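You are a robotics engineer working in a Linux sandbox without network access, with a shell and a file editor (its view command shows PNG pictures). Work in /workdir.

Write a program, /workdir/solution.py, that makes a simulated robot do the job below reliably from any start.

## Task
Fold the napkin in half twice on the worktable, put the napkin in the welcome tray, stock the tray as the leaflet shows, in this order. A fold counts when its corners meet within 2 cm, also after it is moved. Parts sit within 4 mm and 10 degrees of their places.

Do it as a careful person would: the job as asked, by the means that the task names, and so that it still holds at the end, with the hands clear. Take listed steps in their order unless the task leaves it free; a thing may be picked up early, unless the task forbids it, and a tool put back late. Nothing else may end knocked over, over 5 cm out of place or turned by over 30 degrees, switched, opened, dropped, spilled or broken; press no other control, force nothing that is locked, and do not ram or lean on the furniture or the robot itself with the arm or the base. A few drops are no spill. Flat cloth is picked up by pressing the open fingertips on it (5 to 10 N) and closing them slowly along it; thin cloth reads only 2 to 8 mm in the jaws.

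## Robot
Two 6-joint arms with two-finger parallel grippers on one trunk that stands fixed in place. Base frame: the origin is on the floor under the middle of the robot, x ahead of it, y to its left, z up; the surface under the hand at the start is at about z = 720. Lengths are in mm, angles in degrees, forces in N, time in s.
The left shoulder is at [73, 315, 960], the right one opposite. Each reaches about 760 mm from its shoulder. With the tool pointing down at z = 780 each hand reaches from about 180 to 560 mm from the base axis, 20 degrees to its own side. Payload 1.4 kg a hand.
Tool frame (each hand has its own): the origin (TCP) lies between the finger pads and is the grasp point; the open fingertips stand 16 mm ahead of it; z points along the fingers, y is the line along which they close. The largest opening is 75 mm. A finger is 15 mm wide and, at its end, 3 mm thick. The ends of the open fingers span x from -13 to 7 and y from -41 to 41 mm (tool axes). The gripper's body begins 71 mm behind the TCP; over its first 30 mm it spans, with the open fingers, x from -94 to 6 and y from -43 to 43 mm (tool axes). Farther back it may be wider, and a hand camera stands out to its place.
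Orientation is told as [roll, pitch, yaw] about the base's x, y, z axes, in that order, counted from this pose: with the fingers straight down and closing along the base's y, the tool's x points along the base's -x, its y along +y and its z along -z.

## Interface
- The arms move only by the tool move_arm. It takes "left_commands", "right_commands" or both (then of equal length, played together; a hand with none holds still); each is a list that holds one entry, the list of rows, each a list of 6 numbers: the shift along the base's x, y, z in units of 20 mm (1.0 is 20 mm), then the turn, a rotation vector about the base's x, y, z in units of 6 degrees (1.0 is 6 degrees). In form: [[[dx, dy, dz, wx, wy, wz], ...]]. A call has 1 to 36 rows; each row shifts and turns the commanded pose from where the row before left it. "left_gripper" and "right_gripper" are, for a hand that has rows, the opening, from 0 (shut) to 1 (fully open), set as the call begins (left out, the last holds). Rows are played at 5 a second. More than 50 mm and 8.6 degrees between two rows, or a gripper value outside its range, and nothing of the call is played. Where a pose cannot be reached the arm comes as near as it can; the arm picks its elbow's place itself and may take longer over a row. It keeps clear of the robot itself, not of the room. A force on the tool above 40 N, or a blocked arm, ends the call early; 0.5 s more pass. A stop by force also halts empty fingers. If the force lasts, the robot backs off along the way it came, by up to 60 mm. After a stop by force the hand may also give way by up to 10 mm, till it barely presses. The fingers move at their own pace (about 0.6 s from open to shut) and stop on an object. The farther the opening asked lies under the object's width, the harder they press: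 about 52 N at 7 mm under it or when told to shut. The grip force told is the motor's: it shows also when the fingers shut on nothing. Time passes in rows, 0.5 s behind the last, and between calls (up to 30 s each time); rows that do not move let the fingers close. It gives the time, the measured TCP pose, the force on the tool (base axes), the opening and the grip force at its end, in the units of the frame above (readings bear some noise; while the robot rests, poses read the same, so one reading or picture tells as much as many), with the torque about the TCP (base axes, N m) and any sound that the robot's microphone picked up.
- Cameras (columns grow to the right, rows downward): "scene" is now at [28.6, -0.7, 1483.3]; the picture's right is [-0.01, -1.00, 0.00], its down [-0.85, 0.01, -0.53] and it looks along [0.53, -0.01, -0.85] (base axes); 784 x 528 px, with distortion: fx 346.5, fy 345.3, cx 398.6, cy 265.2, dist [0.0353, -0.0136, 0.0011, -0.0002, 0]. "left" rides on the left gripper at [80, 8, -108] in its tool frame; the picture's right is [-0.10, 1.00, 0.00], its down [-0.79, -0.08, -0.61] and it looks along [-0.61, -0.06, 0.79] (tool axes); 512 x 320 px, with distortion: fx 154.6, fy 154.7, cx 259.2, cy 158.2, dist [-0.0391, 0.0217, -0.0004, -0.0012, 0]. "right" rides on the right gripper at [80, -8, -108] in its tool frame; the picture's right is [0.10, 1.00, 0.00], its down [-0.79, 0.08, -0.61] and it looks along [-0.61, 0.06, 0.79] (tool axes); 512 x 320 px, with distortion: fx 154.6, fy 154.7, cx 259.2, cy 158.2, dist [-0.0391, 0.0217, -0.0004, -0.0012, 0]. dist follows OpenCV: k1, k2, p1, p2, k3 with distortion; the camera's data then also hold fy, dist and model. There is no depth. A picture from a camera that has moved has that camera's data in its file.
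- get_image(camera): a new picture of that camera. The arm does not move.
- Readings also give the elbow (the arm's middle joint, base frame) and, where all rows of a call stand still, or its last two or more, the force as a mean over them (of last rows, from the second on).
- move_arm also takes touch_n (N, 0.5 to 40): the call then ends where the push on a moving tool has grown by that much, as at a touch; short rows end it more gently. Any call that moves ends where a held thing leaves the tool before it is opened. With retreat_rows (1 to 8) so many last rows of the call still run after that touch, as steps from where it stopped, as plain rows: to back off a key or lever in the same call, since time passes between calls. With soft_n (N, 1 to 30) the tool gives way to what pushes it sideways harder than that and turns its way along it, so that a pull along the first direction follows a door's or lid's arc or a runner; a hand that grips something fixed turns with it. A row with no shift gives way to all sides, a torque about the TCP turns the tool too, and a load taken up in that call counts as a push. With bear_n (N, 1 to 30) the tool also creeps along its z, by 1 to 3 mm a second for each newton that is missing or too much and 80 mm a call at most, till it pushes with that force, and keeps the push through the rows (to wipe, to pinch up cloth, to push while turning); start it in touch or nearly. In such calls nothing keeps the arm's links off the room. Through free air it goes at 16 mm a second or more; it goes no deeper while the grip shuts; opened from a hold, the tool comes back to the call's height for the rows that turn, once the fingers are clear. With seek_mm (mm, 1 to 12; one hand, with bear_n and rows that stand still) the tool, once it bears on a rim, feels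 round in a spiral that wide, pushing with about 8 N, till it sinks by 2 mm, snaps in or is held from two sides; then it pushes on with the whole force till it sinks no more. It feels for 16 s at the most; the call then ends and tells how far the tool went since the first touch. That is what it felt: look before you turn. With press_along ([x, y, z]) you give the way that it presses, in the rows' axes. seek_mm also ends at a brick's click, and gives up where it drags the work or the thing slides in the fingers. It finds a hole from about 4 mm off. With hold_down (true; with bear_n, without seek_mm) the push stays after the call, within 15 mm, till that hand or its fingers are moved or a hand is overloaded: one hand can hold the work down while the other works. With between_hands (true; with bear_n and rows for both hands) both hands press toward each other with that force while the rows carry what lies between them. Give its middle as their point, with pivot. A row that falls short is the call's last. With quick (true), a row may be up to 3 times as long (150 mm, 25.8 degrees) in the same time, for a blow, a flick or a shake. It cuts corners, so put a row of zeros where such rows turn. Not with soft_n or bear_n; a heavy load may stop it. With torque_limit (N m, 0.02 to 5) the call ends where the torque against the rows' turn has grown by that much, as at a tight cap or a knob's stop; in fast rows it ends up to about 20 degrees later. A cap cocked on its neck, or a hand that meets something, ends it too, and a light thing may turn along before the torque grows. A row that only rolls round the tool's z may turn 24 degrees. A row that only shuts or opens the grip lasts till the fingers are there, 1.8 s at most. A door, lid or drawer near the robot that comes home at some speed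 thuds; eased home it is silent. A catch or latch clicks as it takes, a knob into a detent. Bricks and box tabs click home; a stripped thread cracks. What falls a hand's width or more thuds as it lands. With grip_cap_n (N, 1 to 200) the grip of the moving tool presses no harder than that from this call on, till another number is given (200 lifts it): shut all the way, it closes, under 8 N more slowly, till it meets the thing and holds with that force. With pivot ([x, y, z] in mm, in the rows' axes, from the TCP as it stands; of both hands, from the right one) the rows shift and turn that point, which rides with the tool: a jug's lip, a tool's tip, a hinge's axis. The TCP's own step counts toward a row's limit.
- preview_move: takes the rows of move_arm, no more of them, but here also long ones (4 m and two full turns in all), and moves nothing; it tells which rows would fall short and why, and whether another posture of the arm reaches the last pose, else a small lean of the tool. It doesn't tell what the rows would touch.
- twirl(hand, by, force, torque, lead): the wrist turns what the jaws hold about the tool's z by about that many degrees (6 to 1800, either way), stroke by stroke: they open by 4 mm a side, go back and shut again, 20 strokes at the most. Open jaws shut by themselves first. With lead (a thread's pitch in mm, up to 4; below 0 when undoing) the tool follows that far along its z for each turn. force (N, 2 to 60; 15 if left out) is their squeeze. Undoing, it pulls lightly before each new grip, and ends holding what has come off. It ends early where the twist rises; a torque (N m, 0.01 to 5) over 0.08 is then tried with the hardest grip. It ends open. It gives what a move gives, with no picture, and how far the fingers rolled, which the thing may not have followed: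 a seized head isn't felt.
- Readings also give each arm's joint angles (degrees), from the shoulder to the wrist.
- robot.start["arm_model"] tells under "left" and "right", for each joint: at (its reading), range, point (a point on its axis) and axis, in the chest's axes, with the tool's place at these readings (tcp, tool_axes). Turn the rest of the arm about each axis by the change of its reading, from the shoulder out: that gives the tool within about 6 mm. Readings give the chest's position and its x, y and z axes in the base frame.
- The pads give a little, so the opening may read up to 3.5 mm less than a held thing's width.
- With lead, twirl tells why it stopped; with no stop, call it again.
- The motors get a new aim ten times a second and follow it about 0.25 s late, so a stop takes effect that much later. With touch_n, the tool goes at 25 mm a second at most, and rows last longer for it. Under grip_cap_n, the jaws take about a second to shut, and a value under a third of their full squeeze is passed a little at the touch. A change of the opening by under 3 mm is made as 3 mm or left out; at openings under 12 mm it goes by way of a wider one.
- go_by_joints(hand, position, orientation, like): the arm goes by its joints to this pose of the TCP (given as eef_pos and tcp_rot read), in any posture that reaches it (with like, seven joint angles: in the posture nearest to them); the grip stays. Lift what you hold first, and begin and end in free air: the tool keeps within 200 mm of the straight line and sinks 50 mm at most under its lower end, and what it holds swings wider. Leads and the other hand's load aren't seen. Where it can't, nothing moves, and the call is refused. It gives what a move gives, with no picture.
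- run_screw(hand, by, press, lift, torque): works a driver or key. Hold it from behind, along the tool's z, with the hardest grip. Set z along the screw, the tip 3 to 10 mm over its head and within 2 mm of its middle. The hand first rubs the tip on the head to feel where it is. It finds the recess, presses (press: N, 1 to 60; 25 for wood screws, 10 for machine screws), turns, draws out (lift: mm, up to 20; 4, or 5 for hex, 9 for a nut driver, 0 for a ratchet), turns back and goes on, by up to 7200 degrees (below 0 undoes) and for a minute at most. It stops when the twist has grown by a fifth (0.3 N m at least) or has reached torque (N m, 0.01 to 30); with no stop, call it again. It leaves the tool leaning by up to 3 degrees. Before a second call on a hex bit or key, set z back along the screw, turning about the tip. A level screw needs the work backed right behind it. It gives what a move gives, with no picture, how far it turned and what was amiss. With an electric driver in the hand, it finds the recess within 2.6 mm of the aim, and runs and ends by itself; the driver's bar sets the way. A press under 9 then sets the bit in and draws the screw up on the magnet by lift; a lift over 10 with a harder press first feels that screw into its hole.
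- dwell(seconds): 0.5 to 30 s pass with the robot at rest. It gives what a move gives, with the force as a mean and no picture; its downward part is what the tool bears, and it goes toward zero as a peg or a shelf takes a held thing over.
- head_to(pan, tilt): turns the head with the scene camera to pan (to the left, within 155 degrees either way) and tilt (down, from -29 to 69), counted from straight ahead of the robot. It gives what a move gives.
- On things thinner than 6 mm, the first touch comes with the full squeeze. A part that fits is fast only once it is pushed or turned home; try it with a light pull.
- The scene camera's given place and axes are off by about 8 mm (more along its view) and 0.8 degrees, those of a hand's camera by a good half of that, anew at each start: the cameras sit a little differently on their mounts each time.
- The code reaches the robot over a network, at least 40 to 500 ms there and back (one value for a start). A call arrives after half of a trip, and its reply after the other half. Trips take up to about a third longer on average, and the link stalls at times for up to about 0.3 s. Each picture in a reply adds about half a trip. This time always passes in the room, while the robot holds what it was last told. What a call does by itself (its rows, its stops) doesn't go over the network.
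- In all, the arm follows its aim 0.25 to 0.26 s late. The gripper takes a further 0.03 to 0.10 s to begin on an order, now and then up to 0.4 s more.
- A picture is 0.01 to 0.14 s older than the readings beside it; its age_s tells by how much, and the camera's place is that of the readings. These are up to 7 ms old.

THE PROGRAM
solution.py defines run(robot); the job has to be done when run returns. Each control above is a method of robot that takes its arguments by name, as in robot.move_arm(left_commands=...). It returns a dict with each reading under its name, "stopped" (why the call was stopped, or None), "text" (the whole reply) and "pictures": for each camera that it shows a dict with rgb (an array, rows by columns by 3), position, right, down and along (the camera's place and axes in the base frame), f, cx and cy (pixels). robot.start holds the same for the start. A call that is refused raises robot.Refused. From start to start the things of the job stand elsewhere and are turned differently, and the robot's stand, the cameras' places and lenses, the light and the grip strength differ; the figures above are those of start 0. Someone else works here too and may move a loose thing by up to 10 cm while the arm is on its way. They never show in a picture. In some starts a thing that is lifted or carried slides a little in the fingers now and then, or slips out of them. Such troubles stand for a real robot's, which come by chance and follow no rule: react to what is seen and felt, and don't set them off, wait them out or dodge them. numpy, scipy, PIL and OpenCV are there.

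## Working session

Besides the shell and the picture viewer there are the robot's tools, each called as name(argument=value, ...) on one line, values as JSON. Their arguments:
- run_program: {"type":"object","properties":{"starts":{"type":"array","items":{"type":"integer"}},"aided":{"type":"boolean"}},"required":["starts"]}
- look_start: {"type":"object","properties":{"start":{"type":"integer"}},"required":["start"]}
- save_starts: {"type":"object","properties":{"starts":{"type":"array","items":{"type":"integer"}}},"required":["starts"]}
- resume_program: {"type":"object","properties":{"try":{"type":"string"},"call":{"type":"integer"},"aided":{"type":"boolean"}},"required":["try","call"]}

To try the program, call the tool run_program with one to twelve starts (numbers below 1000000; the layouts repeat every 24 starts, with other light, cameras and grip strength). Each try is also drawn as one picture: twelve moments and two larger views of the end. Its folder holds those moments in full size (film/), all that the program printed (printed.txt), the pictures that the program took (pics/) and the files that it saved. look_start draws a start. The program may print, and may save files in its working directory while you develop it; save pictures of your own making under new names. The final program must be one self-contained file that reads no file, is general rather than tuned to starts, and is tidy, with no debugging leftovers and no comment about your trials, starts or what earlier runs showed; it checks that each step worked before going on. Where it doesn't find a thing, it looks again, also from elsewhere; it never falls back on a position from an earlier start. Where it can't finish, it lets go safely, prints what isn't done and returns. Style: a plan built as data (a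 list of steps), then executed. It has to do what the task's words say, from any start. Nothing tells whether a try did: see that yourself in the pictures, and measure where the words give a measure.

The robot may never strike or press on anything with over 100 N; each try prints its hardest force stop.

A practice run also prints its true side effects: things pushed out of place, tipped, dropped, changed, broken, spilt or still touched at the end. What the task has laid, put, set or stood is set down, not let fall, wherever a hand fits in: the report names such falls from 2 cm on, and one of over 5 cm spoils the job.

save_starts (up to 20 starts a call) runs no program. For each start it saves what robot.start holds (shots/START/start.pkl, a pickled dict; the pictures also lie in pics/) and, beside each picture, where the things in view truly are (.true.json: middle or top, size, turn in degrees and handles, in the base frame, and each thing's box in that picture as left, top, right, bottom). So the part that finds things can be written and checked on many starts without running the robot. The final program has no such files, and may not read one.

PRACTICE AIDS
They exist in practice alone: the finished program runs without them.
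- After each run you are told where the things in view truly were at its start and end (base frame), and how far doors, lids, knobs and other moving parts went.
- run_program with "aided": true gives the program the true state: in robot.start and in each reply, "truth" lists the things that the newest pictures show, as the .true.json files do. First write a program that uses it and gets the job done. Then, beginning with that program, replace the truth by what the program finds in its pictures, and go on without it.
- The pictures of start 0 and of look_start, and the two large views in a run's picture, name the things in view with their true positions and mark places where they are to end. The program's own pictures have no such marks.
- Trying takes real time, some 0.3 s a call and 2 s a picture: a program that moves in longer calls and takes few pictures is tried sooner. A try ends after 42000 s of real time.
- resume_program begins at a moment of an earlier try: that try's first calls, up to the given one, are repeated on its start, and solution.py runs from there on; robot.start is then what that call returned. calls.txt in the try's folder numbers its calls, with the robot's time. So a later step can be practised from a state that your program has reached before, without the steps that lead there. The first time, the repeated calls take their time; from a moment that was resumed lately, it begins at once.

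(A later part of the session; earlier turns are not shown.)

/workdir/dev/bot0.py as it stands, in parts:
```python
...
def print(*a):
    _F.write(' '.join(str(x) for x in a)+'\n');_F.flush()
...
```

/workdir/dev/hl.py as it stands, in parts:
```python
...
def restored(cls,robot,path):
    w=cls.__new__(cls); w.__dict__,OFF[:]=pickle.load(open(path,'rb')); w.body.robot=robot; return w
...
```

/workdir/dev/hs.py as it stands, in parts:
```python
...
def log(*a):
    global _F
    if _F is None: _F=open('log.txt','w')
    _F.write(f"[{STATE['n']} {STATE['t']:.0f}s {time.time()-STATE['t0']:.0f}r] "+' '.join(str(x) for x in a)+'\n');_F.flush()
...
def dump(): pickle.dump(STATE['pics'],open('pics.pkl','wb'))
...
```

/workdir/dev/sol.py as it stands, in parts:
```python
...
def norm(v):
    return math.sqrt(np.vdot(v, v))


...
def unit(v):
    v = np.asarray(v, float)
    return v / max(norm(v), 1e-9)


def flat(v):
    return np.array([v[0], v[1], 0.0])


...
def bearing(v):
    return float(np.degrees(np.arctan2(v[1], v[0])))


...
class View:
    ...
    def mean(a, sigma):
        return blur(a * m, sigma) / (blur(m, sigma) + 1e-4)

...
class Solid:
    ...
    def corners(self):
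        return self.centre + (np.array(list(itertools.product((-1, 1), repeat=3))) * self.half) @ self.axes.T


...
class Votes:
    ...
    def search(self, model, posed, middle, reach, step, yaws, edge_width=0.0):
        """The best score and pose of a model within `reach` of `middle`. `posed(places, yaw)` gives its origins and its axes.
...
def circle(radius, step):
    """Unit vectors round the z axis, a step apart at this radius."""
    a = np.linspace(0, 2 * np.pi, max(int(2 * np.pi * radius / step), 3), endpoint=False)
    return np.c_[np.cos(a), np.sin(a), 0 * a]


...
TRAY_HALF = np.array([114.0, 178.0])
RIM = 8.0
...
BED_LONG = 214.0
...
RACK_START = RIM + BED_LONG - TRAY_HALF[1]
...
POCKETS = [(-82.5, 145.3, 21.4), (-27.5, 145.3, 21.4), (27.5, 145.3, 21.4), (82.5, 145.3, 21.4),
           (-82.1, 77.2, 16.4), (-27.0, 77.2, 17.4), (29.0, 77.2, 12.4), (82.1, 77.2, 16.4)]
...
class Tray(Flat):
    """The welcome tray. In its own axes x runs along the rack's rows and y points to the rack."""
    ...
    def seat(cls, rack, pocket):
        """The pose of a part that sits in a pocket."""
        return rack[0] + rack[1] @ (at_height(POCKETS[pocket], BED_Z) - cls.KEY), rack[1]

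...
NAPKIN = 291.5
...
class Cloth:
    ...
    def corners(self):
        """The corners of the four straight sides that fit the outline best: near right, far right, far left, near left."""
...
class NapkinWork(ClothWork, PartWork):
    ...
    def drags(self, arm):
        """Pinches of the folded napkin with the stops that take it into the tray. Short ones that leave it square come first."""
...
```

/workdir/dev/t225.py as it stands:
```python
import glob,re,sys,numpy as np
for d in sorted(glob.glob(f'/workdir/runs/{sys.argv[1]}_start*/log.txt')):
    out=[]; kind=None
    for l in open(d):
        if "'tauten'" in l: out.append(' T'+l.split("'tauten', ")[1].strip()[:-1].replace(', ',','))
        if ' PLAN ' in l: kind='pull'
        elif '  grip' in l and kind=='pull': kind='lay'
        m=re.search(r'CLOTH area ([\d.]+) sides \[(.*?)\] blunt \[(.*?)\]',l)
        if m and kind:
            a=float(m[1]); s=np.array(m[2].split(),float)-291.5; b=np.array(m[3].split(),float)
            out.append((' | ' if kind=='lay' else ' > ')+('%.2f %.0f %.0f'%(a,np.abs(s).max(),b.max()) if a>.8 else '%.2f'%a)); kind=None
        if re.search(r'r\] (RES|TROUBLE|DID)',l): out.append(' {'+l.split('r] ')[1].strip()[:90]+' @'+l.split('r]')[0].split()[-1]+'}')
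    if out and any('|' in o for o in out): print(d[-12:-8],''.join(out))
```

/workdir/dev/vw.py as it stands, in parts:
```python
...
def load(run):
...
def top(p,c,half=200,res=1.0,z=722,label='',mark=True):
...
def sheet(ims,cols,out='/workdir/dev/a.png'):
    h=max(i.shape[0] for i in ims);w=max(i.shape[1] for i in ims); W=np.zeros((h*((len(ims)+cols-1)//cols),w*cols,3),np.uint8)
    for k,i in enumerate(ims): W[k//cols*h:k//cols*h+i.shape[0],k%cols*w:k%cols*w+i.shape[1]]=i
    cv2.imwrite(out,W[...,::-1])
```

```bash
cd /workdir/runs; for d in 133_start12*; do echo "== $d"; grep -a "RES \|TROUBLE\|Traceback\|stopped" $d/log.txt | uniq | sed -E 's/^\[([0-9]+) [0-9]+s ([0-9]+)r\]/\1 \2/' | awk '!s[substr($0,index($0,$3))]++' | cut -c1-170 | head -16; done
```

```text
== 133_start1236
219 1082 RES packet False 32 [147. 170. 152. 158.] [10.  6. 13.  8.]
271 1346 TROUBLE the hems are out of reach ['spread', 'smooth', 'pull', 'first']
338 1582 TROUBLE a hand fell short of its way ['pull', 'lift_off', 'move', 'follow']
378 1755    ! stopped in row 23 (left hand): the held thing left the tool; the commanded pose is now the measured one
378 1755    stopped stopped in row 23 (left hand): the held thing left the tool; the commanded pose is now the measured one
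380 1759 TROUBLE the napkin is not in the fingers ['spread', 'lay', 'check_held']
570 2721 TROUBLE the hems are out of reach ['spread', 'tauten', 'pull', 'first']
651 3129 TROUBLE a hand fell short of its way ['tauten', 'pull', 'move', 'follow']
789 4081 RES packet False 50 [145. 165. 152. 157.] [ 4.  7. 18.  7.]
807 4227 RES tray True 62 [151. 151. 154. 154.] [ 9.  6.  8. 12.] [102.  95.]
807 4227 RES napkin done 62
858 4383    stopped stopped in row 3 (right hand): the force on the tool passed its limit at 40 N (the readings are from after the stop); the commanded pose is now the me
860 4386 TROUBLE stopped in row 3 (right hand): the force on the tool passed its limit at 40 N (the readings are from after the stop); the commanded pose is now the measu
1228 5176 RES done 62
== 133_start1237
119 765    stopped stopped in row 1 (left hand): the arm was blocked (arm near the other arm); the commanded pose is now the measured one
125 773 TROUBLE the right hand cannot reach [ 301. -127.  881.] ['approach', 'travel', 'go_over', 'leaned']
241 1390 RES packet False 24 [144. 164. 154. 151.] [ 6.  6. 17.  8.]
257 1474 RES tray True 24 [154. 169. 151. 146.] [ 3.  8. 17.  5.] [ 89. 101.]
493 2921 TROUBLE the napkin is not in the fingers ['spread', 'lay', 'pinch', 'check_held']
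610 3649 TROUBLE a hand fell short of its way ['pull', 'lift_off', 'move', 'follow']
818 4961 RES packet True 19 [138. 148. 153. 153.] [11.  6.  5.  7.]
837 5079 RES tray True 19 [158. 156. 143. 146.] [10. 12.  4.  4.] [ 90. 105.]
837 5079 RES napkin done 19
930 5358 TROUBLE the cranberry jar is not where it was seen ['stock', 'make', 'pick', 'sight']
1232 6255 RES done 19
== 133_start1238
287 1348 RES packet False 26 [137. 157. 159. 152.] [ 7.  6. 15. 15.]
306 1448 RES tray False 30 [140. 180. 154. 152.] [ 6. 10. 20.  8.] [108. 130.]
500 2262 RES packet False 20 [140. 152. 153. 152.] [10.  5.  6. 15.]
519 2407 RES tray True 21 [141. 166. 160. 150.] [12.  6. 14. 10.] [ 84. 109.]
555 2743 TROUBLE the hands cannot hold the napkin there ['spread', 'lay', 'carry', 'holding']
614 3272 TROUBLE the napkin is not in the fingers ['spread', 'lay', 'pinch', 'check_held']
791 4437 RES packet True 22 [143. 135. 149. 156.] [3. 2. 4. 4.]
808 4583 RES tray False 16 [145. 141. 162. 157.] [ 7.  5. 12.  3.] [109. 137.]
808 4583 TROUBLE the tray is out of reach ['napkin_step', 'g', 'put_in_tray', 'first']
864 4965    ! stopped in row 4 (left hand): the held thing left the tool; the commanded pose is now the measured one
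864 4965    stopped stopped in row 4 (left hand): the held thing left the tool; the commanded pose is now the measured one
867 4994 TROUBLE stopped in row 4 (left hand): the held thing left the tool; the commanded pose is now the measured one ['lay', 'carry', 'move', 'follow']
885 5119 RES napkin late 
1264 6063 RES done 160
== 133_start1239
305 1540 RES packet True 20 [146. 154. 145. 152.] [9. 7. 6. 8.]
322 1651 RES tray False 17 [142. 171. 150. 144.] [ 9. 15. 19.  8.] [134. 108.]
332 1694    ! stopped in row 5 (right hand): the held thing left the tool; the commanded pose is now the measured one
332 1694    stopped stopped in row 5 (right hand): the held thing left the tool; the commanded pose is now the measured one
334 1697 TROUBLE stopped in row 5 (right hand): the held thing left the tool; the commanded pose is now the measured one ['lay', 'pinch', 'move', 'follow']
580 3011 TROUBLE a hand fell short of its way ['pull', 'lift_off', 'move', 'follow']
666 3649 RES packet False 22 [144. 166. 153. 154.] [ 2.  8. 13.  4.]
684 3880 RES tray False 27 [149. 172. 160. 153.] [ 5. 10. 18.  3.] [119. 100.]
684 3880 RES napkin done 27
884 4476 TROUBLE the heart cannot be set down as it is held ['make', 'set_down', 'bring_over', 'first']
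1015 4820    ! stopped in row 13 (right hand): the held thing left the tool; the commanded pose is now the measured one
1015 4820    stopped stopped in row 13 (right hand): the held thing left the tool; the commanded pose is now the measured one
1015 4820 TROUBLE stopped in row 13 (right hand): the held thing left the tool; the commanded pose is now the measured one ['insert', 'aim', 'bring_over', 'follow']
1025 4854    ! stopped in row 14 (right hand): the held thing left the tool; the commanded pose is now the measured one
1025 4854    stopped stopped in row 14 (right hand): the held thing left the tool; the commanded pose is now the measured one
1027 4858 TROUBLE stopped in row 14 (right hand): the held thing left the tool; the commanded pose is now the measured one ['make', 'set_down', 'bring_over', 'follow']
== 133_start1240
191 1193 RES packet True 9 [145. 147. 147. 152.] [6. 3. 4. 6.]
210 1304 RES tray False 14 [134. 166. 155. 153.] [ 4. 12. 11.  6.] [ 99. 145.]
210 1304 TROUBLE the tray is out of reach ['napkin_step', 'g', 'put_in_tray', 'first']
708 5117 RES napkin late 
1083 6276 TROUBLE the cup cannot be set down as it is held ['insert', 'aim', 'bring_over', 'first']
1129 6400 RES done 291
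== 133_start1241
49 220 TROUBLE the napkin is not in the fingers ['spread', 'lay', 'pinch', 'check_held']
75 497 TROUBLE a hand fell short of its way ['lay', 'carry', 'move', 'follow']
713 5002    stopped stopped in row 1 (left hand): the arm was blocked (arm near the other arm); the commanded pose is now the measured one
722 5013 TROUBLE stopped in row 1 (left hand): the arm was blocked (arm near the other arm); the commanded pose is now the measured one ['approach', 'travel', 'go_over', 
765 5147 RES napkin late 
845 5356 TROUBLE the flask cannot be set down as it is held ['make', 'set_down', 'bring_over', 'first']
1008 5820 TROUBLE the flask is not where it was seen ['stock', 'make', 'pick', 'sight']
1008 5820 RES parts late the flask is not where it was seen
== 133_start1242
104 714    stopped stopped in row 22 (left hand): the arm was blocked (arm near the other arm); the commanded pose is now the measured one
342 1658 TROUBLE the napkin is not in the fingers ['fold_once', 'lay', 'pinch', 'check_held']
398 1880    stopped stopped in row 1 (left hand): the arm was blocked (arm near the other arm); the commanded pose is now the measured one
498 2373 RES packet True 12 [142. 150. 154. 156.] [ 8.  3.  4. 10.]
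517 2552 RES tray True 12 [143. 162. 150. 151.] [ 9.  2.  6. 11.] [82. 98.]
517 2552 RES napkin done 12
709 3073 TROUBLE the bell is not in the fingers ['stock', 'make', 'pick', 'check_hold']
903 3641 RES done 12
== 133_start1243
44 229 TROUBLE the napkin is not in the fingers ['spread', 'lay', 'pinch', 'check_held']
278 1419    stopped stopped in row 4 (left hand): the arm was blocked (arm near the other arm); the commanded pose is now the measured one
473 2244 RES packet True 15 [141. 150. 149. 156.] [2. 0. 5. 4.]
492 2407 RES tray False 18 [148. 158. 155. 149.] [5. 1. 4. 4.] [ 95. 116.]
510 2546 RES tray False 17 [141. 153. 155. 147.] [7. 3. 7. 3.] [ 92. 125.]
510 2546 TROUBLE the tray is out of reach ['napkin_step', 'g', 'put_in_tray', 'first']
523 2675    ! stopped in row 17 (right hand): the held thing left the tool; the commanded pose is now the measured one
523 2675    stopped stopped in row 17 (right hand): the held thing left the tool; the commanded pose is now the measured one
525 2680 TROUBLE stopped in row 17 (right hand): the held thing left the tool; the commanded pose is now the measured one ['lay', 'carry', 'move', 'follow']
625 3828    stopped stopped in row 1 (left hand): the arm was blocked (arm near the other arm); the commanded pose is now the measured one
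698 4472    stopped stopped in row 1 (right hand): the force on the tool passed its limit at 40 N (the readings are from after the stop); the commanded pose is now the me
800 5179 RES napkin late 
992 5877 TROUBLE the cup is not where it was seen ['make_room', 'make', 'pick', 'sight']
1009 5950 TROUBLE nothing can be taken out of the way ['stock', 'make_room']
1022 6187 RES parts late nothing can be taken out of the way
== 133_start1244
215 1102 RES packet False 46 [152. 168. 151. 157.] [ 4.  8. 19.  8.]
833 5146 RES napkin late 
896 5293 TROUBLE the flask does not sit in its pocket ['stock', 'make', 'insert']
902 5312 TROUBLE the flask is not where it was seen ['stock', 'make', 'pick', 'sight']
993 5590 RES parts late the flask is not where it was seen
== 133_start1245
29 197 TROUBLE the napkin is not in the fingers ['spread', 'lay', 'pinch', 'check_held']
647 3894    ! stopped in row 5 (left hand): the held thing left the tool; the commanded pose is now the measured one
647 3894    stopped stopped in row 5 (left hand): the held thing left the tool; the commanded pose is now the measured one
649 3900 TROUBLE stopped in row 5 (left hand): the held thing left the tool; the commanded pose is now the measured one ['lay', 'pinch', 'move', 'follow']
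820 5189 RES napkin late 
875 5353 TROUBLE the tray is not where it was seen ['make', 'insert', 'aim', 'rack_in']
1086 6005 TROUBLE the hand does not get to the cranberry jar ['stock', 'make', 'pick']
1166 6271 RES parts late the hand does not get to the cranberry jar
== 133_start1246
141 795 TROUBLE a hand fell short of its way ['pull', 'lift_off', 'move', 'follow']
237 1180 RES packet False 44 [148. 158. 152. 152.] [ 3. 10. 15. 13.]
316 1626    stopped stopped in row 1 (left hand): the arm was blocked (arm near the other arm); the commanded pose is now the measured one
566 2873 RES packet False 28 [143. 155. 154. 150.] [ 6.  7. 10.  9.]
584 3026 RES tray True 35 [136. 159. 156. 151.] [10.  4. 14.  8.] [94. 89.]
584 3026 RES napkin done 35
593 3052 TROUBLE the hand does not get to the flask ['stock', 'make', 'pick']
716 3382 TROUBLE the cranberry jar keeps turning in the fingers ['stock', 'make', 'set_down', 'bring_over']
1010 4196 TROUBLE the cup does not sit in its pocket ['stock', 'make', 'insert']
1147 4561 RES done 35
== 133_start1247
29 189 TROUBLE the napkin is not in the fingers ['spread', 'lay', 'pinch', 'check_held']
139 895 TROUBLE a hand fell short of its way ['pull', 'lift_off', 'move', 'follow']
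660 2934 RES packet False 18 [140. 166. 149. 147.] [6. 8. 9. 5.]
677 3113 RES tray False 32 [151. 173. 167. 150.] [ 7.  8. 23. 14.] [ 90. 111.]
677 3113 RES napkin done 32
924 3815 TROUBLE the bell cannot be set down as it is held ['make', 'set_down', 'bring_over', 'first']
1048 4162 RES done 32
```

```bash
cd /workdir/dev; python t225.py 133 2>&1 | cut -c1-900 | head -30
```

```text
1236  | 0.83 98 24 | 0.93 24 9 > 0.96 14 7 > 0.98 6 3 T(0,0.15),[-5,-2,-3,-2,-3,-3] > 0.99 2 4 {DID spread True gaps [297, 290, 290, 295, 420, 409] xy 420 z [1, 1, 7, 4] @694} | 0.51 {DID fold_once True gaps [9, 7, 291, 297, 300, 289] xy 300 z [1, 1, 6, 1] @857} | 0.50 {DID swivel True gaps [10, 8, 292, 298, 301, 288] xy 301 z [1, 1, 6, 1] @919} | 0.28 {RES packet False 32 [147. 170. 152. 158.] [10.  6. 13.  8.] @1082} {DID fold_again False gaps [21, 6, 12, 32, 32, 11] xy 32 z [1, 2, 1, 5] @1082} {RES packet False 32 [147. 170. 152. 158.] [10.  6. 13.  8.] @1082} | 0.35 | 0.87 40 13 > 0.91 38 13 {TROUBLE the hems are out of reach ['spread', 'smooth', 'pull', 'first'] @1346} | 0.97 10 16 > 0.98 12 7 > 0.98 10 7 T(1,0.85),[-2,-1,-6,0,-2,-9] {TROUBLE a hand fell short of its way ['pull', 'lift_off', 'move', 'follow'] @1582} > 0.96 20 7 | 0.82 48 18 {TROUBLE the napkin is not in the fingers 
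1237  | 0.61 | 0.90 24 12 > 0.95 10 8 > 0.96 10 5 T(0,0.85),[-1,-3,-8,-3,-6,-7] > 0.97 10 6 T(1,0.85),[-3,0,-2,-4,-6,-10] {TROUBLE the right hand cannot reach [ 301. -127.  881.] ['approach', 'travel', 'go_over',  @773} > 0.97 10 6 | 0.96 12 7 > 0.99 4 6 > 0.99 4 6 {DID spread True gaps [295, 298, 291, 290, 420, 411] xy 420 z [3, 1, 4, 3] @1021} | 0.50 {DID fold_once True gaps [297, 295, 8, 7, 298, 294] xy 298 z [1, 3, 8, 7] @1143} | 0.50 {DID swivel True gaps [297, 297, 8, 8, 298, 296] xy 298 z [1, 2, 7, 8] @1214} | 0.27 {RES packet False 24 [144. 164. 154. 151.] [ 6.  6. 17.  8.] @1390} {DID fold_again True gaps [20, 10, 5, 21, 24, 7] xy 24 z [2, 3, 6, 1] @1390} {RES packet False 24 [144. 164. 154. 151.] [ 6.  6. 17.  8.] @1390} | 0.28 {RES tray True 24 [154. 169. 151. 146.] [ 3.  8. 17.  5.] [ 89. 101.] @1474} {DID put_in_tray False gaps [21, 8, 5, 23, 24, 4] xy 23 z [8, 12, 16, 10] @
1238  | 0.86 68 19 > 0.88 64 14 | 0.87 32 8 > 0.92 26 7 > 0.97 12 6 T(1,0.5),[-4,2,-2,-4,-12,-10] > 0.97 8 7 T(1,0.85),[-3,0,-2,-2,-7,-8] > 0.98 8 6 T(0,0.15),[-3,0,-2,-3,-5,-3] > 0.98 8 6 | 0.94 14 9 > 0.97 12 8 > 0.99 6 6 T(1,0.85),[3,-1,-2,-3,-4,-8] > 0.99 4 6 {DID spread True gaps [294, 291, 291, 297, 417, 412] xy 416 z [1, 1, 14, 1] @1042} | 0.49 {DID fold_once True gaps [297, 291, 10, 7, 298, 290] xy 298 z [2, 7, 17, 2] @1139} | 0.49 {DID swivel True gaps [295, 290, 10, 5, 295, 290] xy 295 z [3, 6, 16, 3] @1204} | 0.26 {RES packet False 26 [137. 157. 159. 152.] [ 7.  6. 15. 15.] @1348} {DID fold_again True gaps [24, 19, 13, 23, 26, 13] xy 23 z [1, 9, 20, 2] @1348} {RES packet False 26 [137. 157. 159. 152.] [ 7.  6. 15. 15.] @1348} | 0.28 {RES tray False 30 [140. 180. 154. 152.] [ 6. 10. 20.  8.] [108. 130.] @1448} {DID put_in_tray False gaps [19, 18, 17, 25, 30, 14] xy 25 z [7, 18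,
1239  | 0.57 | 0.91 26 13 > 0.92 18 9 > 0.95 10 10 > 0.97 10 7 T(1,0.5),[-2,-6,-1,-1,-8,-6] > 0.96 12 8 T(1,0.85),[-3,-3,-4,-5,-14,-9] > 0.96 8 8 T(0,0.5),[-5,-8,-7,-3,-7,-1] > 0.98 6 9 | 0.97 12 8 > 0.97 12 8 > 0.99 6 6 T(0,0.85),[0,-3,-6,3,-3,-1] > 1.00 2 5 {DID spread True gaps [291, 295, 286, 298, 416, 412] xy 415 z [1, 1, 12, 1] @1183} | 0.51 {DID fold_once True gaps [296, 292, 10, 6, 294, 294] xy 296 z [3, 7, 17, 2] @1280} | 0.50 {DID swivel True gaps [294, 291, 9, 6, 294, 292] xy 294 z [3, 7, 16, 2] @1348} | 0.26 {RES packet True 20 [146. 154. 145. 152.] [9. 7. 6. 8.] @1540} {DID fold_again True gaps [10, 20, 12, 12, 20, 16] xy 13 z [1, 11, 20, 1] @1540} {RES packet True 20 [146. 154. 145. 152.] [9. 7. 6. 8.] @1540} | 0.26 {RES tray False 17 [142. 171. 150. 144.] [ 9. 15. 19.  8.] [134. 108.] @1651} {DID put_in_tray False gaps [7, 13, 13, 14, 16, 17] xy 16 z [26, 31, 35, 26] @1651
1240  | 0.55 | 0.82 58 13 | 0.96 10 11 > 0.99 2 10 > 1.00 2 4 {DID spread True gaps [294, 296, 294, 291, 418, 414] xy 418 z [3, 1, 1, 1] @768} | 0.51 {DID fold_once True gaps [297, 297, 2, 3, 299, 295] xy 299 z [1, 3, 4, 1] @897} | 0.50 {DID swivel True gaps [297, 296, 2, 3, 298, 295] xy 298 z [1, 3, 4, 3] @967} | 0.26 {RES packet True 9 [145. 147. 147. 152.] [6. 3. 4. 6.] @1193} {DID fold_again True gaps [4, 9, 5, 5, 4, 5] xy 7 z [3, 6, 6, 1] @1193} {RES packet True 9 [145. 147. 147. 152.] [6. 3. 4. 6.] @1193} | 0.27 {RES tray False 14 [134. 166. 155. 153.] [ 4. 12. 11.  6.] [ 99. 145.] @1304} {DID put_in_tray False gaps [8, 14, 5, 9, 7, 12] xy 10 z [10, 17, 16, 7] @1304} {RES tray False 14 [134. 166. 155. 153.] [ 4. 12. 11.  6.] [ 99. 145.] @1304} {TROUBLE the tray is out of reach ['napkin_step', 'g', 'put_in_tray', 'first'] @1304} {TROUBLE the tray is out of reach ['napkin_step', 'g',
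1241  {TROUBLE the napkin is not in the fingers ['spread', 'lay', 'pinch', 'check_held'] @220} | 0.21 {TROUBLE a hand fell short of its way ['lay', 'carry', 'move', 'follow'] @497} | 0.31 | 0.74 | 0.82 44 12 | 0.77 | 0.75 | 0.70 | 0.70 | 0.79 | 0.67 | 0.91 34 26 | 0.69 | 0.79 | 0.73 | 0.79 | 0.84 42 9 | 0.80 | 0.75 | 0.77 | 0.67 | 0.31 | 0.41 | 0.72 | 0.76 | 0.82 38 24 | 0.78 | 0.68 | 0.81 38 22 | 0.65 | 0.83 48 15 | 0.84 36 14 | 0.87 30 13 > 0.95 14 7 > 0.94 18 6 T(0,0.15),[-14,-12,-7,-8,-7,-6] > 0.93 18 7 T(1,0.15),[-10,-13,-4,-13,-10,-5] {TROUBLE stopped in row 1 (left hand): the arm was blocked (arm near the other arm); the co @5013} > 0.93 18 8 {DID spread True gaps [290, 287, 273, 278, 415, 382] xy 415 z [6, 1, 1, 15] @5025} {RES napkin late @5147} {TROUBLE the flask cannot be set down as it is held ['make', 'set_down', 'bring_over', 'fir @5356} {TROUBLE the flask is not where it w
1242  | 0.82 84 9 | 0.86 42 8 > 0.90 28 5 > 0.93 26 3 > 0.93 24 3 T(1,0.85),[0,-2,4,-20,-21,-22] > 0.93 26 3 | 0.90 28 7 > 0.93 22 5 > 0.93 22 6 T(1,0.5),[3,-2,1,-21,-22,-21] > 0.93 20 8 T(1,0.15),[2,-6,-2,-19,-15,-17] > 0.93 26 8 | 0.77 | 0.94 22 11 > 0.97 8 6 > 0.97 8 5 T(1,0.5),[-2,-2,-8,-3,-9,-6] > 0.98 10 5 T(0,0.85),[-3,-6,-9,0,1,-1] > 0.99 2 5 {DID spread True gaps [291, 293, 289, 293, 417, 407] xy 417 z [1, 10, 13, 5] @1595} {TROUBLE the napkin is not in the fingers ['fold_once', 'lay', 'pinch', 'check_held'] @1658} | 0.92 44 8 | 0.95 14 4 > 0.97 10 3 > 0.98 12 3 T(1,0.5),[-6,2,2,-4,-12,-3] > 0.99 4 3 {DID spread True gaps [293, 293, 290, 295, 417, 411] xy 417 z [1, 9, 11, 1] @1957} | 0.51 {DID fold_once True gaps [4, 7, 295, 296, 298, 293] xy 298 z [3, 1, 1, 6] @2092} | 0.50 {DID swivel True gaps [4, 7, 294, 295, 297, 292] xy 297 z [4, 1, 1, 4] @2165} | 0.26 {RES packet True 12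 
1243  {TROUBLE the napkin is not in the fingers ['spread', 'lay', 'pinch', 'check_held'] @229} | 0.21 | 0.62 | 0.72 | 0.89 32 11 > 0.99 2 5 > 0.95 12 1 T(1,0.85),[-7,-6,-5,-5,-9,-9] > 0.96 12 5 T(0,0.5),[-8,-11,-6,-7,-4,0] > 0.98 6 6 T(1,0.15),[0,-3,-1,-6,-5,0] > 0.97 10 5 | 0.96 12 8 > 0.97 10 9 > 0.94 12 2 T(1,0.85),[-11,-9,-9,-6,-10,-12] > 0.96 10 7 T(0,0.5),[-5,-10,-9,-6,-3,2] > 0.97 10 8 T(1,0.15),[-2,-1,-5,-9,-8,-2] > 0.96 8 8 | 0.86 46 10 > 0.94 16 5 > 0.99 10 3 T(1,0.15),[-1,0,-2,-8,-6,2] > 0.99 6 4 T(1,0.5),[-1,1,-2,-7,-5,1] > 0.99 6 5 T(0,0.85),[-2,-1,-6,-6,0,4] > 1.00 4 4 {DID spread True gaps [297, 294, 294, 295, 418, 416] xy 418 z [2, 1, 5, 7] @1803} | 0.51 {DID fold_once True gaps [297, 293, 3, 9, 298, 292] xy 298 z [6, 5, 6, 12] @1988} | 0.50 {DID swivel True gaps [296, 293, 4, 8, 297, 292] xy 297 z [6, 5, 7, 12] @2042} | 0.26 {RES packet True 15 [141. 150. 149. 156.] [2. 
1244  | 0.63 | 0.96 10 15 > 0.97 8 12 > 0.99 6 5 T(1,0.5),[-2,-4,2,0,-4,-2] > 0.99 2 3 {DID spread True gaps [295, 296, 292, 296, 419, 414] xy 419 z [2, 1, 2, 1] @721} | 0.51 {DID fold_once True gaps [297, 298, 5, 3, 301, 293] xy 301 z [5, 2, 1, 4] @886} | 0.51 {DID swivel True gaps [297, 296, 4, 5, 301, 292] xy 301 z [6, 2, 1, 4] @948} | 0.29 {RES packet False 46 [152. 168. 151. 157.] [ 4.  8. 19.  8.] @1102} {DID fold_again False gaps [16, 40, 32, 6, 46, 10] xy 46 z [1, 6, 1, 1] @1102} {RES packet False 46 [152. 168. 151. 157.] [ 4.  8. 19.  8.] @1102} | 0.37 | 0.68 | 0.79 | 0.84 40 12 | 0.88 40 10 > 0.84 50 4 | 0.89 28 22 | 0.87 44 10 > 0.91 40 8 > 0.89 44 6 | 0.91 30 23 | 0.86 36 8 > 0.84 54 5 | 0.80 | 0.88 30 8 > 0.91 24 4 > 0.89 32 3 | 0.88 32 19 > 0.90 34 9 > 0.88 30 12 | 0.87 32 10 > 0.88 38 5 | 0.84 36 9 | 0.84 52 6 | 0.82 44 11 | 0.65 | 0.85 40 13 > 0.87 34 7 | 0.76 | 0.71 |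 0.
1245  {TROUBLE the napkin is not in the fingers ['spread', 'lay', 'pinch', 'check_held'] @197} | 0.21 | 0.59 | 0.74 | 0.85 46 10 > 0.88 40 10 | 0.83 36 12 | 0.92 24 16 > 0.95 16 12 > 0.95 8 10 > 0.98 6 8 T(0,0.85),[0,-5,-7,-2,-5,0] > 0.98 4 8 T(1,0.5),[-1,-3,-1,-1,-3,0] > 0.98 4 9 | 0.83 56 13 | 0.85 38 12 > 0.82 46 8 | 0.81 66 21 | 0.76 | 0.80 | 0.85 40 8 > 0.82 38 10 | 0.83 42 7 | 0.86 24 14 > 0.89 22 18 > 0.90 22 10 | 0.85 36 4 > 0.82 36 3 | 0.74 | 0.90 40 7 > 0.90 22 16 > 0.94 16 9 > 0.97 10 15 | 0.93 22 14 > 0.96 18 19 > 0.96 18 19 > 0.95 14 21 | 0.79 {TROUBLE stopped in row 5 (left hand): the held thing left the tool; the commanded pose is  @3900} | 0.78 | 0.69 | 0.25 | 0.48 | 0.76 | 0.77 | 0.79 | 0.85 42 12 > 0.83 42 6 {RES napkin late @5189} {TROUBLE the tray is not where it was seen ['make', 'insert', 'aim', 'rack_in'] @5353} {TROUBLE the hand does not get to the cranberry jar [
1246  | 0.56 | 0.90 22 16 > 0.95 10 8 > 0.98 6 6 T(1,0.5),[-2,-2,-1,1,-8,-3] > 0.98 8 5 T(0,0.5),[-5,-6,-6,0,-2,-1] > 0.99 4 6 T(1,0.85),[-1,3,-1,0,-7,-4] {TROUBLE a hand fell short of its way ['pull', 'lift_off', 'move', 'follow'] @795} > 0.99 4 7 {DID spread True gaps [287, 292, 290, 293, 408, 414] xy 414 z [1, 5, 14, 2] @816} | 0.50 {DID fold_once True gaps [292, 294, 10, 5, 290, 296] xy 296 z [4, 3, 13, 5] @953} | 0.49 {DID swivel True gaps [291, 293, 12, 5, 289, 295] xy 295 z [4, 2, 14, 6] @1023} | 0.27 {RES packet False 44 [148. 158. 152. 152.] [ 3. 10. 15. 13.] @1180} {DID fold_again False gaps [41, 10, 43, 3, 11, 44] xy 44 z [1, 2, 11, 1] @1180} {RES packet False 44 [148. 158. 152. 152.] [ 3. 10. 15. 13.] @1180} | 0.31 | 0.34 | 0.71 | 0.74 | 0.83 50 19 | 0.91 30 14 > 0.97 6 9 > 0.98 4 6 T(1,0.5),[2,-3,-2,1,-6,-4] > 0.98 6 7 T(0,0.5),[-2,-9,-4,1,-1,-2] > 0.98 8 5 T(1,0.85),[1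,0,-1
1247  {TROUBLE the napkin is not in the fingers ['spread', 'lay', 'pinch', 'check_held'] @189} | 0.19 | 0.58 | 0.71 | 0.90 32 12 > 0.95 20 8 > 0.95 12 5 T(1,0.15),[-3,-10,-10,-11,-8,0] {TROUBLE a hand fell short of its way ['pull', 'lift_off', 'move', 'follow'] @895} > 0.96 14 5 | 0.90 24 8 > 0.97 12 5 > 0.98 10 4 T(0,0.15),[-11,0,0,-5,-7,-2] > 0.99 8 10 T(1,0.5),[-10,2,0,0,-6,0] > 0.98 14 8 T(0,0.5),[-13,-4,-3,1,-4,2] > 0.99 10 8 {TROUBLE the napkin is not in the fingers ['spread', 'lay', 'pinch', 'check_held'] @1273} | 0.92 28 11 | 0.89 34 10 > 0.94 22 5 > 0.99 8 4 T(0,0.85),[2,-4,-11,3,-2,-3] > 0.99 2 5 {DID spread True gaps [293, 294, 296, 293, 422, 409] xy 422 z [4, 1, 3, 1] @1514} | 0.51 {DID fold_once True gaps [10, 11, 294, 293, 303, 284] xy 303 z [1, 1, 3, 1] @1641} | 0.48 {DID swivel False gaps [9, 10, 295, 296, 304, 288] xy 304 z [1, 2, 3, 1] @1692} | 0.95 16 8 > 0.96 14 6 > 0
```

```bash
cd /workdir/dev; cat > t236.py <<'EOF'
from vw import *
import hl,os,re
from multiprocessing import Pool
np.set_printoptions(precision=0,suppress=True)
def one(d):
    out=[]; L=open(d+'/log.txt').read()
    if not re.search('DID put_in_tray|RES tray',L): return out
    P=load(os.path.basename(d)); S=[p for p in P if p['tag']=='scene' and p.get('cloth') is not None]
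    for i,p in enumerate(S):
        if p.get('what')!='put_in_tray': continue
        g=p['grips'][0]; K=p['cloth'].corners(); k=np.linalg.norm(K-g,axis=1).argmin(); u=unit(K[k]-K[k-2]); t=p['tray']
        F=sorted([f for f in glob.glob(d+'/put_in_tray_*.pkl') if 0<p['n']-int(f.split('_')[-1][:-4])<25])
        c=t.bed+[0,90,0]; im=top(p,c,230,1.5,726,label=f"{d[-4:]} {p['n']}",mark=False); s=''
        px=lambda k:(int((c[1]+230-k[1])/1.5),int((c[0]+230-k[0])/1.5))
        w=hl.restored(Job,None,F[-1]); pin,plan=next(w.drags(w.right)); pin=pin[w.right]; pts=np.array([pin.point]+[s[w.right][0] for s in plan])
        for q in pts: cv2.circle(im,px(q),2,(0,160,0),-1)
        cv2.circle(im,px(g),4,(0,0,255),1); cv2.polylines(im,[np.array([px(q) for q in p['cloth'].outline])],True,(0,255,255),1)
        out.append((f"{d[-4:]} {p['n']} start {bearing(-pin.anchor):.0f} pred {bearing(pts[-1]-pts[-2]):.0f} way {bearing(pts[-2]-pts[-3]):.0f} actual {bearing(u):.0f} tip beyond {(K[k]-g)@u:.0f} side {(K[k]-g)@np.cross(Z,u):.0f} nib err {(g-pts[-1])} diag {norm(K[k]-K[k-2]):.0f} mid {(p['cloth'].middle-t.bed)@np.c_[u,np.cross(Z,u)]} ext {np.abs((p['cloth'].outline-t.bed)@t.axes)[:,:2].max(0)}",im,dict(pts=pts,pin=pin,u=u,t=t,g=g,K=K,k=k)))
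    return out
if __name__=='__main__':
    with Pool(2) as Q: A=sum(Q.map(one,sorted(glob.glob('/workdir/runs/133_*'))),[])
    for a in A: print(a[0])
    sheet([a[1] for a in A],5); pickle.dump([a[2] for a in A],open('/tmp/drags.pkl','wb'))
EOF
python t236.py
```

```text
1236 807 start -46 pred -119 way -130 actual -122 tip beyond 33 side -14 nib err [-4. -2. -2.] diag 214 mid [  9. -18.] ext [102.  95.]
1237 257 start -46 pred -53 way -48 actual -51 tip beyond 38 side -8 nib err [-2. -1. -1.] diag 226 mid [ 7. -5.] ext [ 89. 101.]
1237 837 start -46 pred -54 way -50 actual -55 tip beyond 46 side -10 nib err [-0. -1.  1.] diag 214 mid [19. -3.] ext [ 90. 105.]
1238 306 start -45 pred -54 way -54 actual -65 tip beyond 28 side 18 nib err [ 6. -4. 11.] diag 228 mid [ 5. 38.] ext [108. 130.]
1238 519 start -48 pred -55 way -55 actual -57 tip beyond 38 side 21 nib err [ 0. -3.  4.] diag 223 mid [14. 21.] ext [ 84. 109.]
1238 808 start -47 pred -55 way -55 actual -77 tip beyond 42 side 26 nib err [ 3.  0. 10.] diag 220 mid [ 8. 51.] ext [109. 137.]
1239 322 start -45 pred -59 way -56 actual -78 tip beyond 14 side 11 nib err [-3. -2.  0.] diag 211 mid [-10.  38.] ext [134. 108.]
1239 684 start -41 pred -59 way -55 actual -65 tip beyond 50 side 3 nib err [-1.  2.  1.] diag 228 mid [18. 15.] ext [119. 100.]
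1240 210 start -51 pred -39 way -35 actual -62 tip beyond 43 side 14 nib err [2. 3. 4.] diag 216 mid [11. 46.] ext [ 99. 145.]
1242 517 start -49 pred -115 way -119 actual -124 tip beyond 28 side -6 nib err [-5.  0. -3.] diag 204 mid [10.  2.] ext [82. 98.]
1243 492 start -45 pred -117 way -123 actual -134 tip beyond 26 side 2 nib err [-3. -3.  1.] diag 207 mid [ 5. 24.] ext [ 95. 116.]
1243 510 start -134 pred -124 way 81 actual -135 tip beyond 38 side 2 nib err [ 1. -4.  3.] diag 207 mid [26. 23.] ext [ 92. 125.]
1246 584 start -60 pred -133 way -139 actual -140 tip beyond 26 side 11 nib err [-1.  1.  4.] diag 211 mid [ 5. 15.] ext [94. 89.]
1247 677 start -52 pred -60 way -59 actual -63 tip beyond 37 side 6 nib err [ 7. -1. 15.] diag 230 mid [11. 18.] ext [ 90. 111.]
```

View /workdir/dev/a.png

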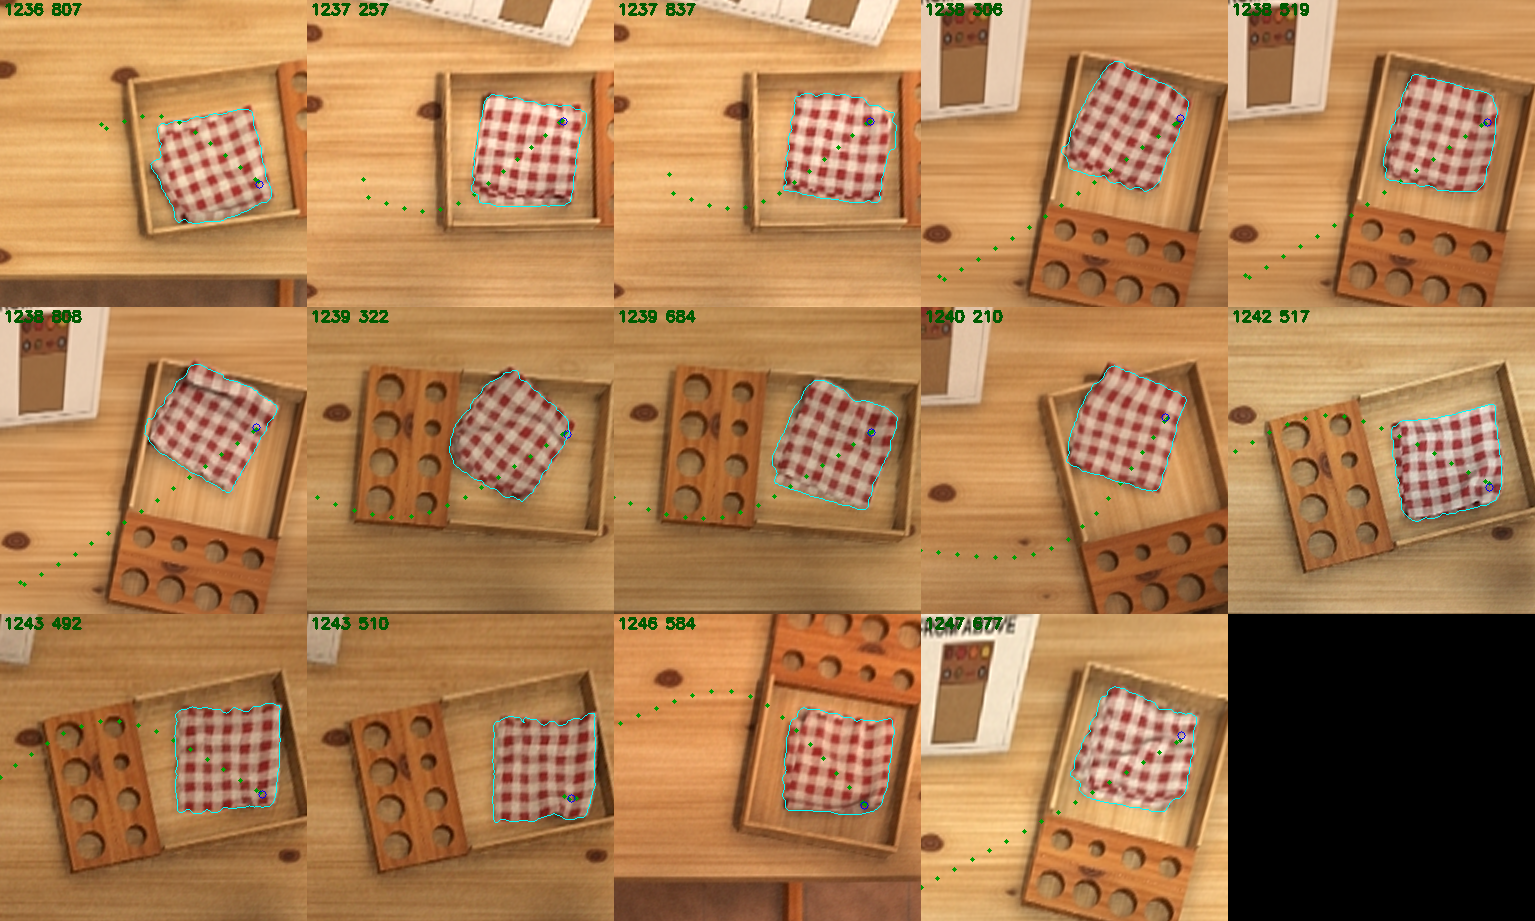

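```bash
cd /workdir/dev; sed -i 's/dict(pts=pts,/dict(R=w.holding(plan[-2],(11.,7.,3.))[w.right][1],cloth=p["cloth"],pts=pts,/' t236.py; python t236.py >/dev/null; cat > t237.py <<'EOF'
from vw import *
import hl
np.set_printoptions(precision=2,suppress=True)
for a in pickle.load(open('/tmp/drags.pkl','rb')):
    u=unit(flat(a['pts'][-1]-a['t'].bed)); F=np.c_[u,np.cross(Z,u)]; c=a['cloth']; t=a['t']; q=(c.points-t.bed)@t.axes; o=(c.outline-t.bed)@t.axes
    seats=np.array([flat(Tray.seat(t.rack,k)[0]) for k in range(8)])
    print('z',a['R'][:,2]@F,'mid',((c.middle-t.bed)@F).round(),'share',(np.abs(q[:,:2])<BED_LONG/2+4).all(1).mean().round(3),'rackside',o[:,1].max().round(),'pocket',np.linalg.norm(c.outline[:,None,:2]-seats[:,:2],axis=-1).min().round())
print(RACK_START,TRAY_HALF,RIM,POCKETS)
EOF
python t237.py
cat > t238.py <<'EOF'
from vw import *
import hl
ims=[]
for r,lo in ((1241,200),(1244,300),(1245,330),(1240,300)):
    P=load(f'133_start{r}'); S=[p for p in P if p['tag']=='scene' and p.get('cloth') is not None and p.get('pinches') and p['n']>lo and p['pinches'][0].slide is None][:12]
    for p in S:
        c=p['cloth'].middle; im=top(p,c,195,1.5,722,label=f"{r} {p['n']} {p['cloth'].area/NAPKIN**2:.2f}")
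        for k in p['pinches']: cv2.circle(im,(int((c[1]+195-k.point[1])/1.5),int((c[0]+195-k.point[0])/1.5)),5,(0,200,0),2)
        ims.append(im)
sheet(ims[:24],6); sheet(ims[24:],6,'/workdir/dev/b.png')
EOF
python t238.py
```

```text
z [-0.23 -0.01] mid [  9. -18.] share 1.0 rackside 79.0 pocket 63.0
z [-0.11  0.13] mid [ 7. -5.] share 1.0 rackside 101.0 pocket 44.0
z [-0.11  0.13] mid [19. -4.] share 1.0 rackside 105.0 pocket 37.0
z [0.25 0.46] mid [12. 37.] share 0.969 rackside 54.0 pocket 88.0
z [0.19 0.41] mid [15. 20.] share 1.0 rackside 56.0 pocket 86.0
z [0.24 0.46] mid [27. 45.] share 0.929 rackside 43.0 pocket 97.0
z [0.2  0.29] mid [ 4. 39.] share 0.97 rackside 108.0 pocket 34.0
z [0.13 0.24] mid [20. 12.] share 0.994 rackside 83.0 pocket 60.0
z [0.24 0.22] mid [28. 38.] share 0.926 rackside 51.0 pocket 89.0
z [-0.23 -0.  ] mid [10.  1.] share 1.0 rackside 75.0 pocket 67.0
z [-0.25  0.16] mid [11. 22.] share 0.999 rackside 65.0 pocket 77.0
z [-0.1   0.36] mid [30. 17.] share 0.98 rackside 54.0 pocket 87.0
z [-0.23 -0.01] mid [ 6. 14.] share 1.0 rackside 89.0 pocket 52.0
z [0.44 0.56] mid [12. 17.] share 1.0 rackside 62.0 pocket 78.0
44.0 [114. 178.] 8.0 [(-82.5, 145.3, 21.4), (-27.5, 145.3, 21.4), (27.5, 145.3, 21.4), (82.5, 145.3, 21.4), (-82.1, 77.2, 16.4), (-27.0, 77.2, 17.4), (29.0, 77.2, 12.4), (82.1, 77.2, 16.4)]
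```

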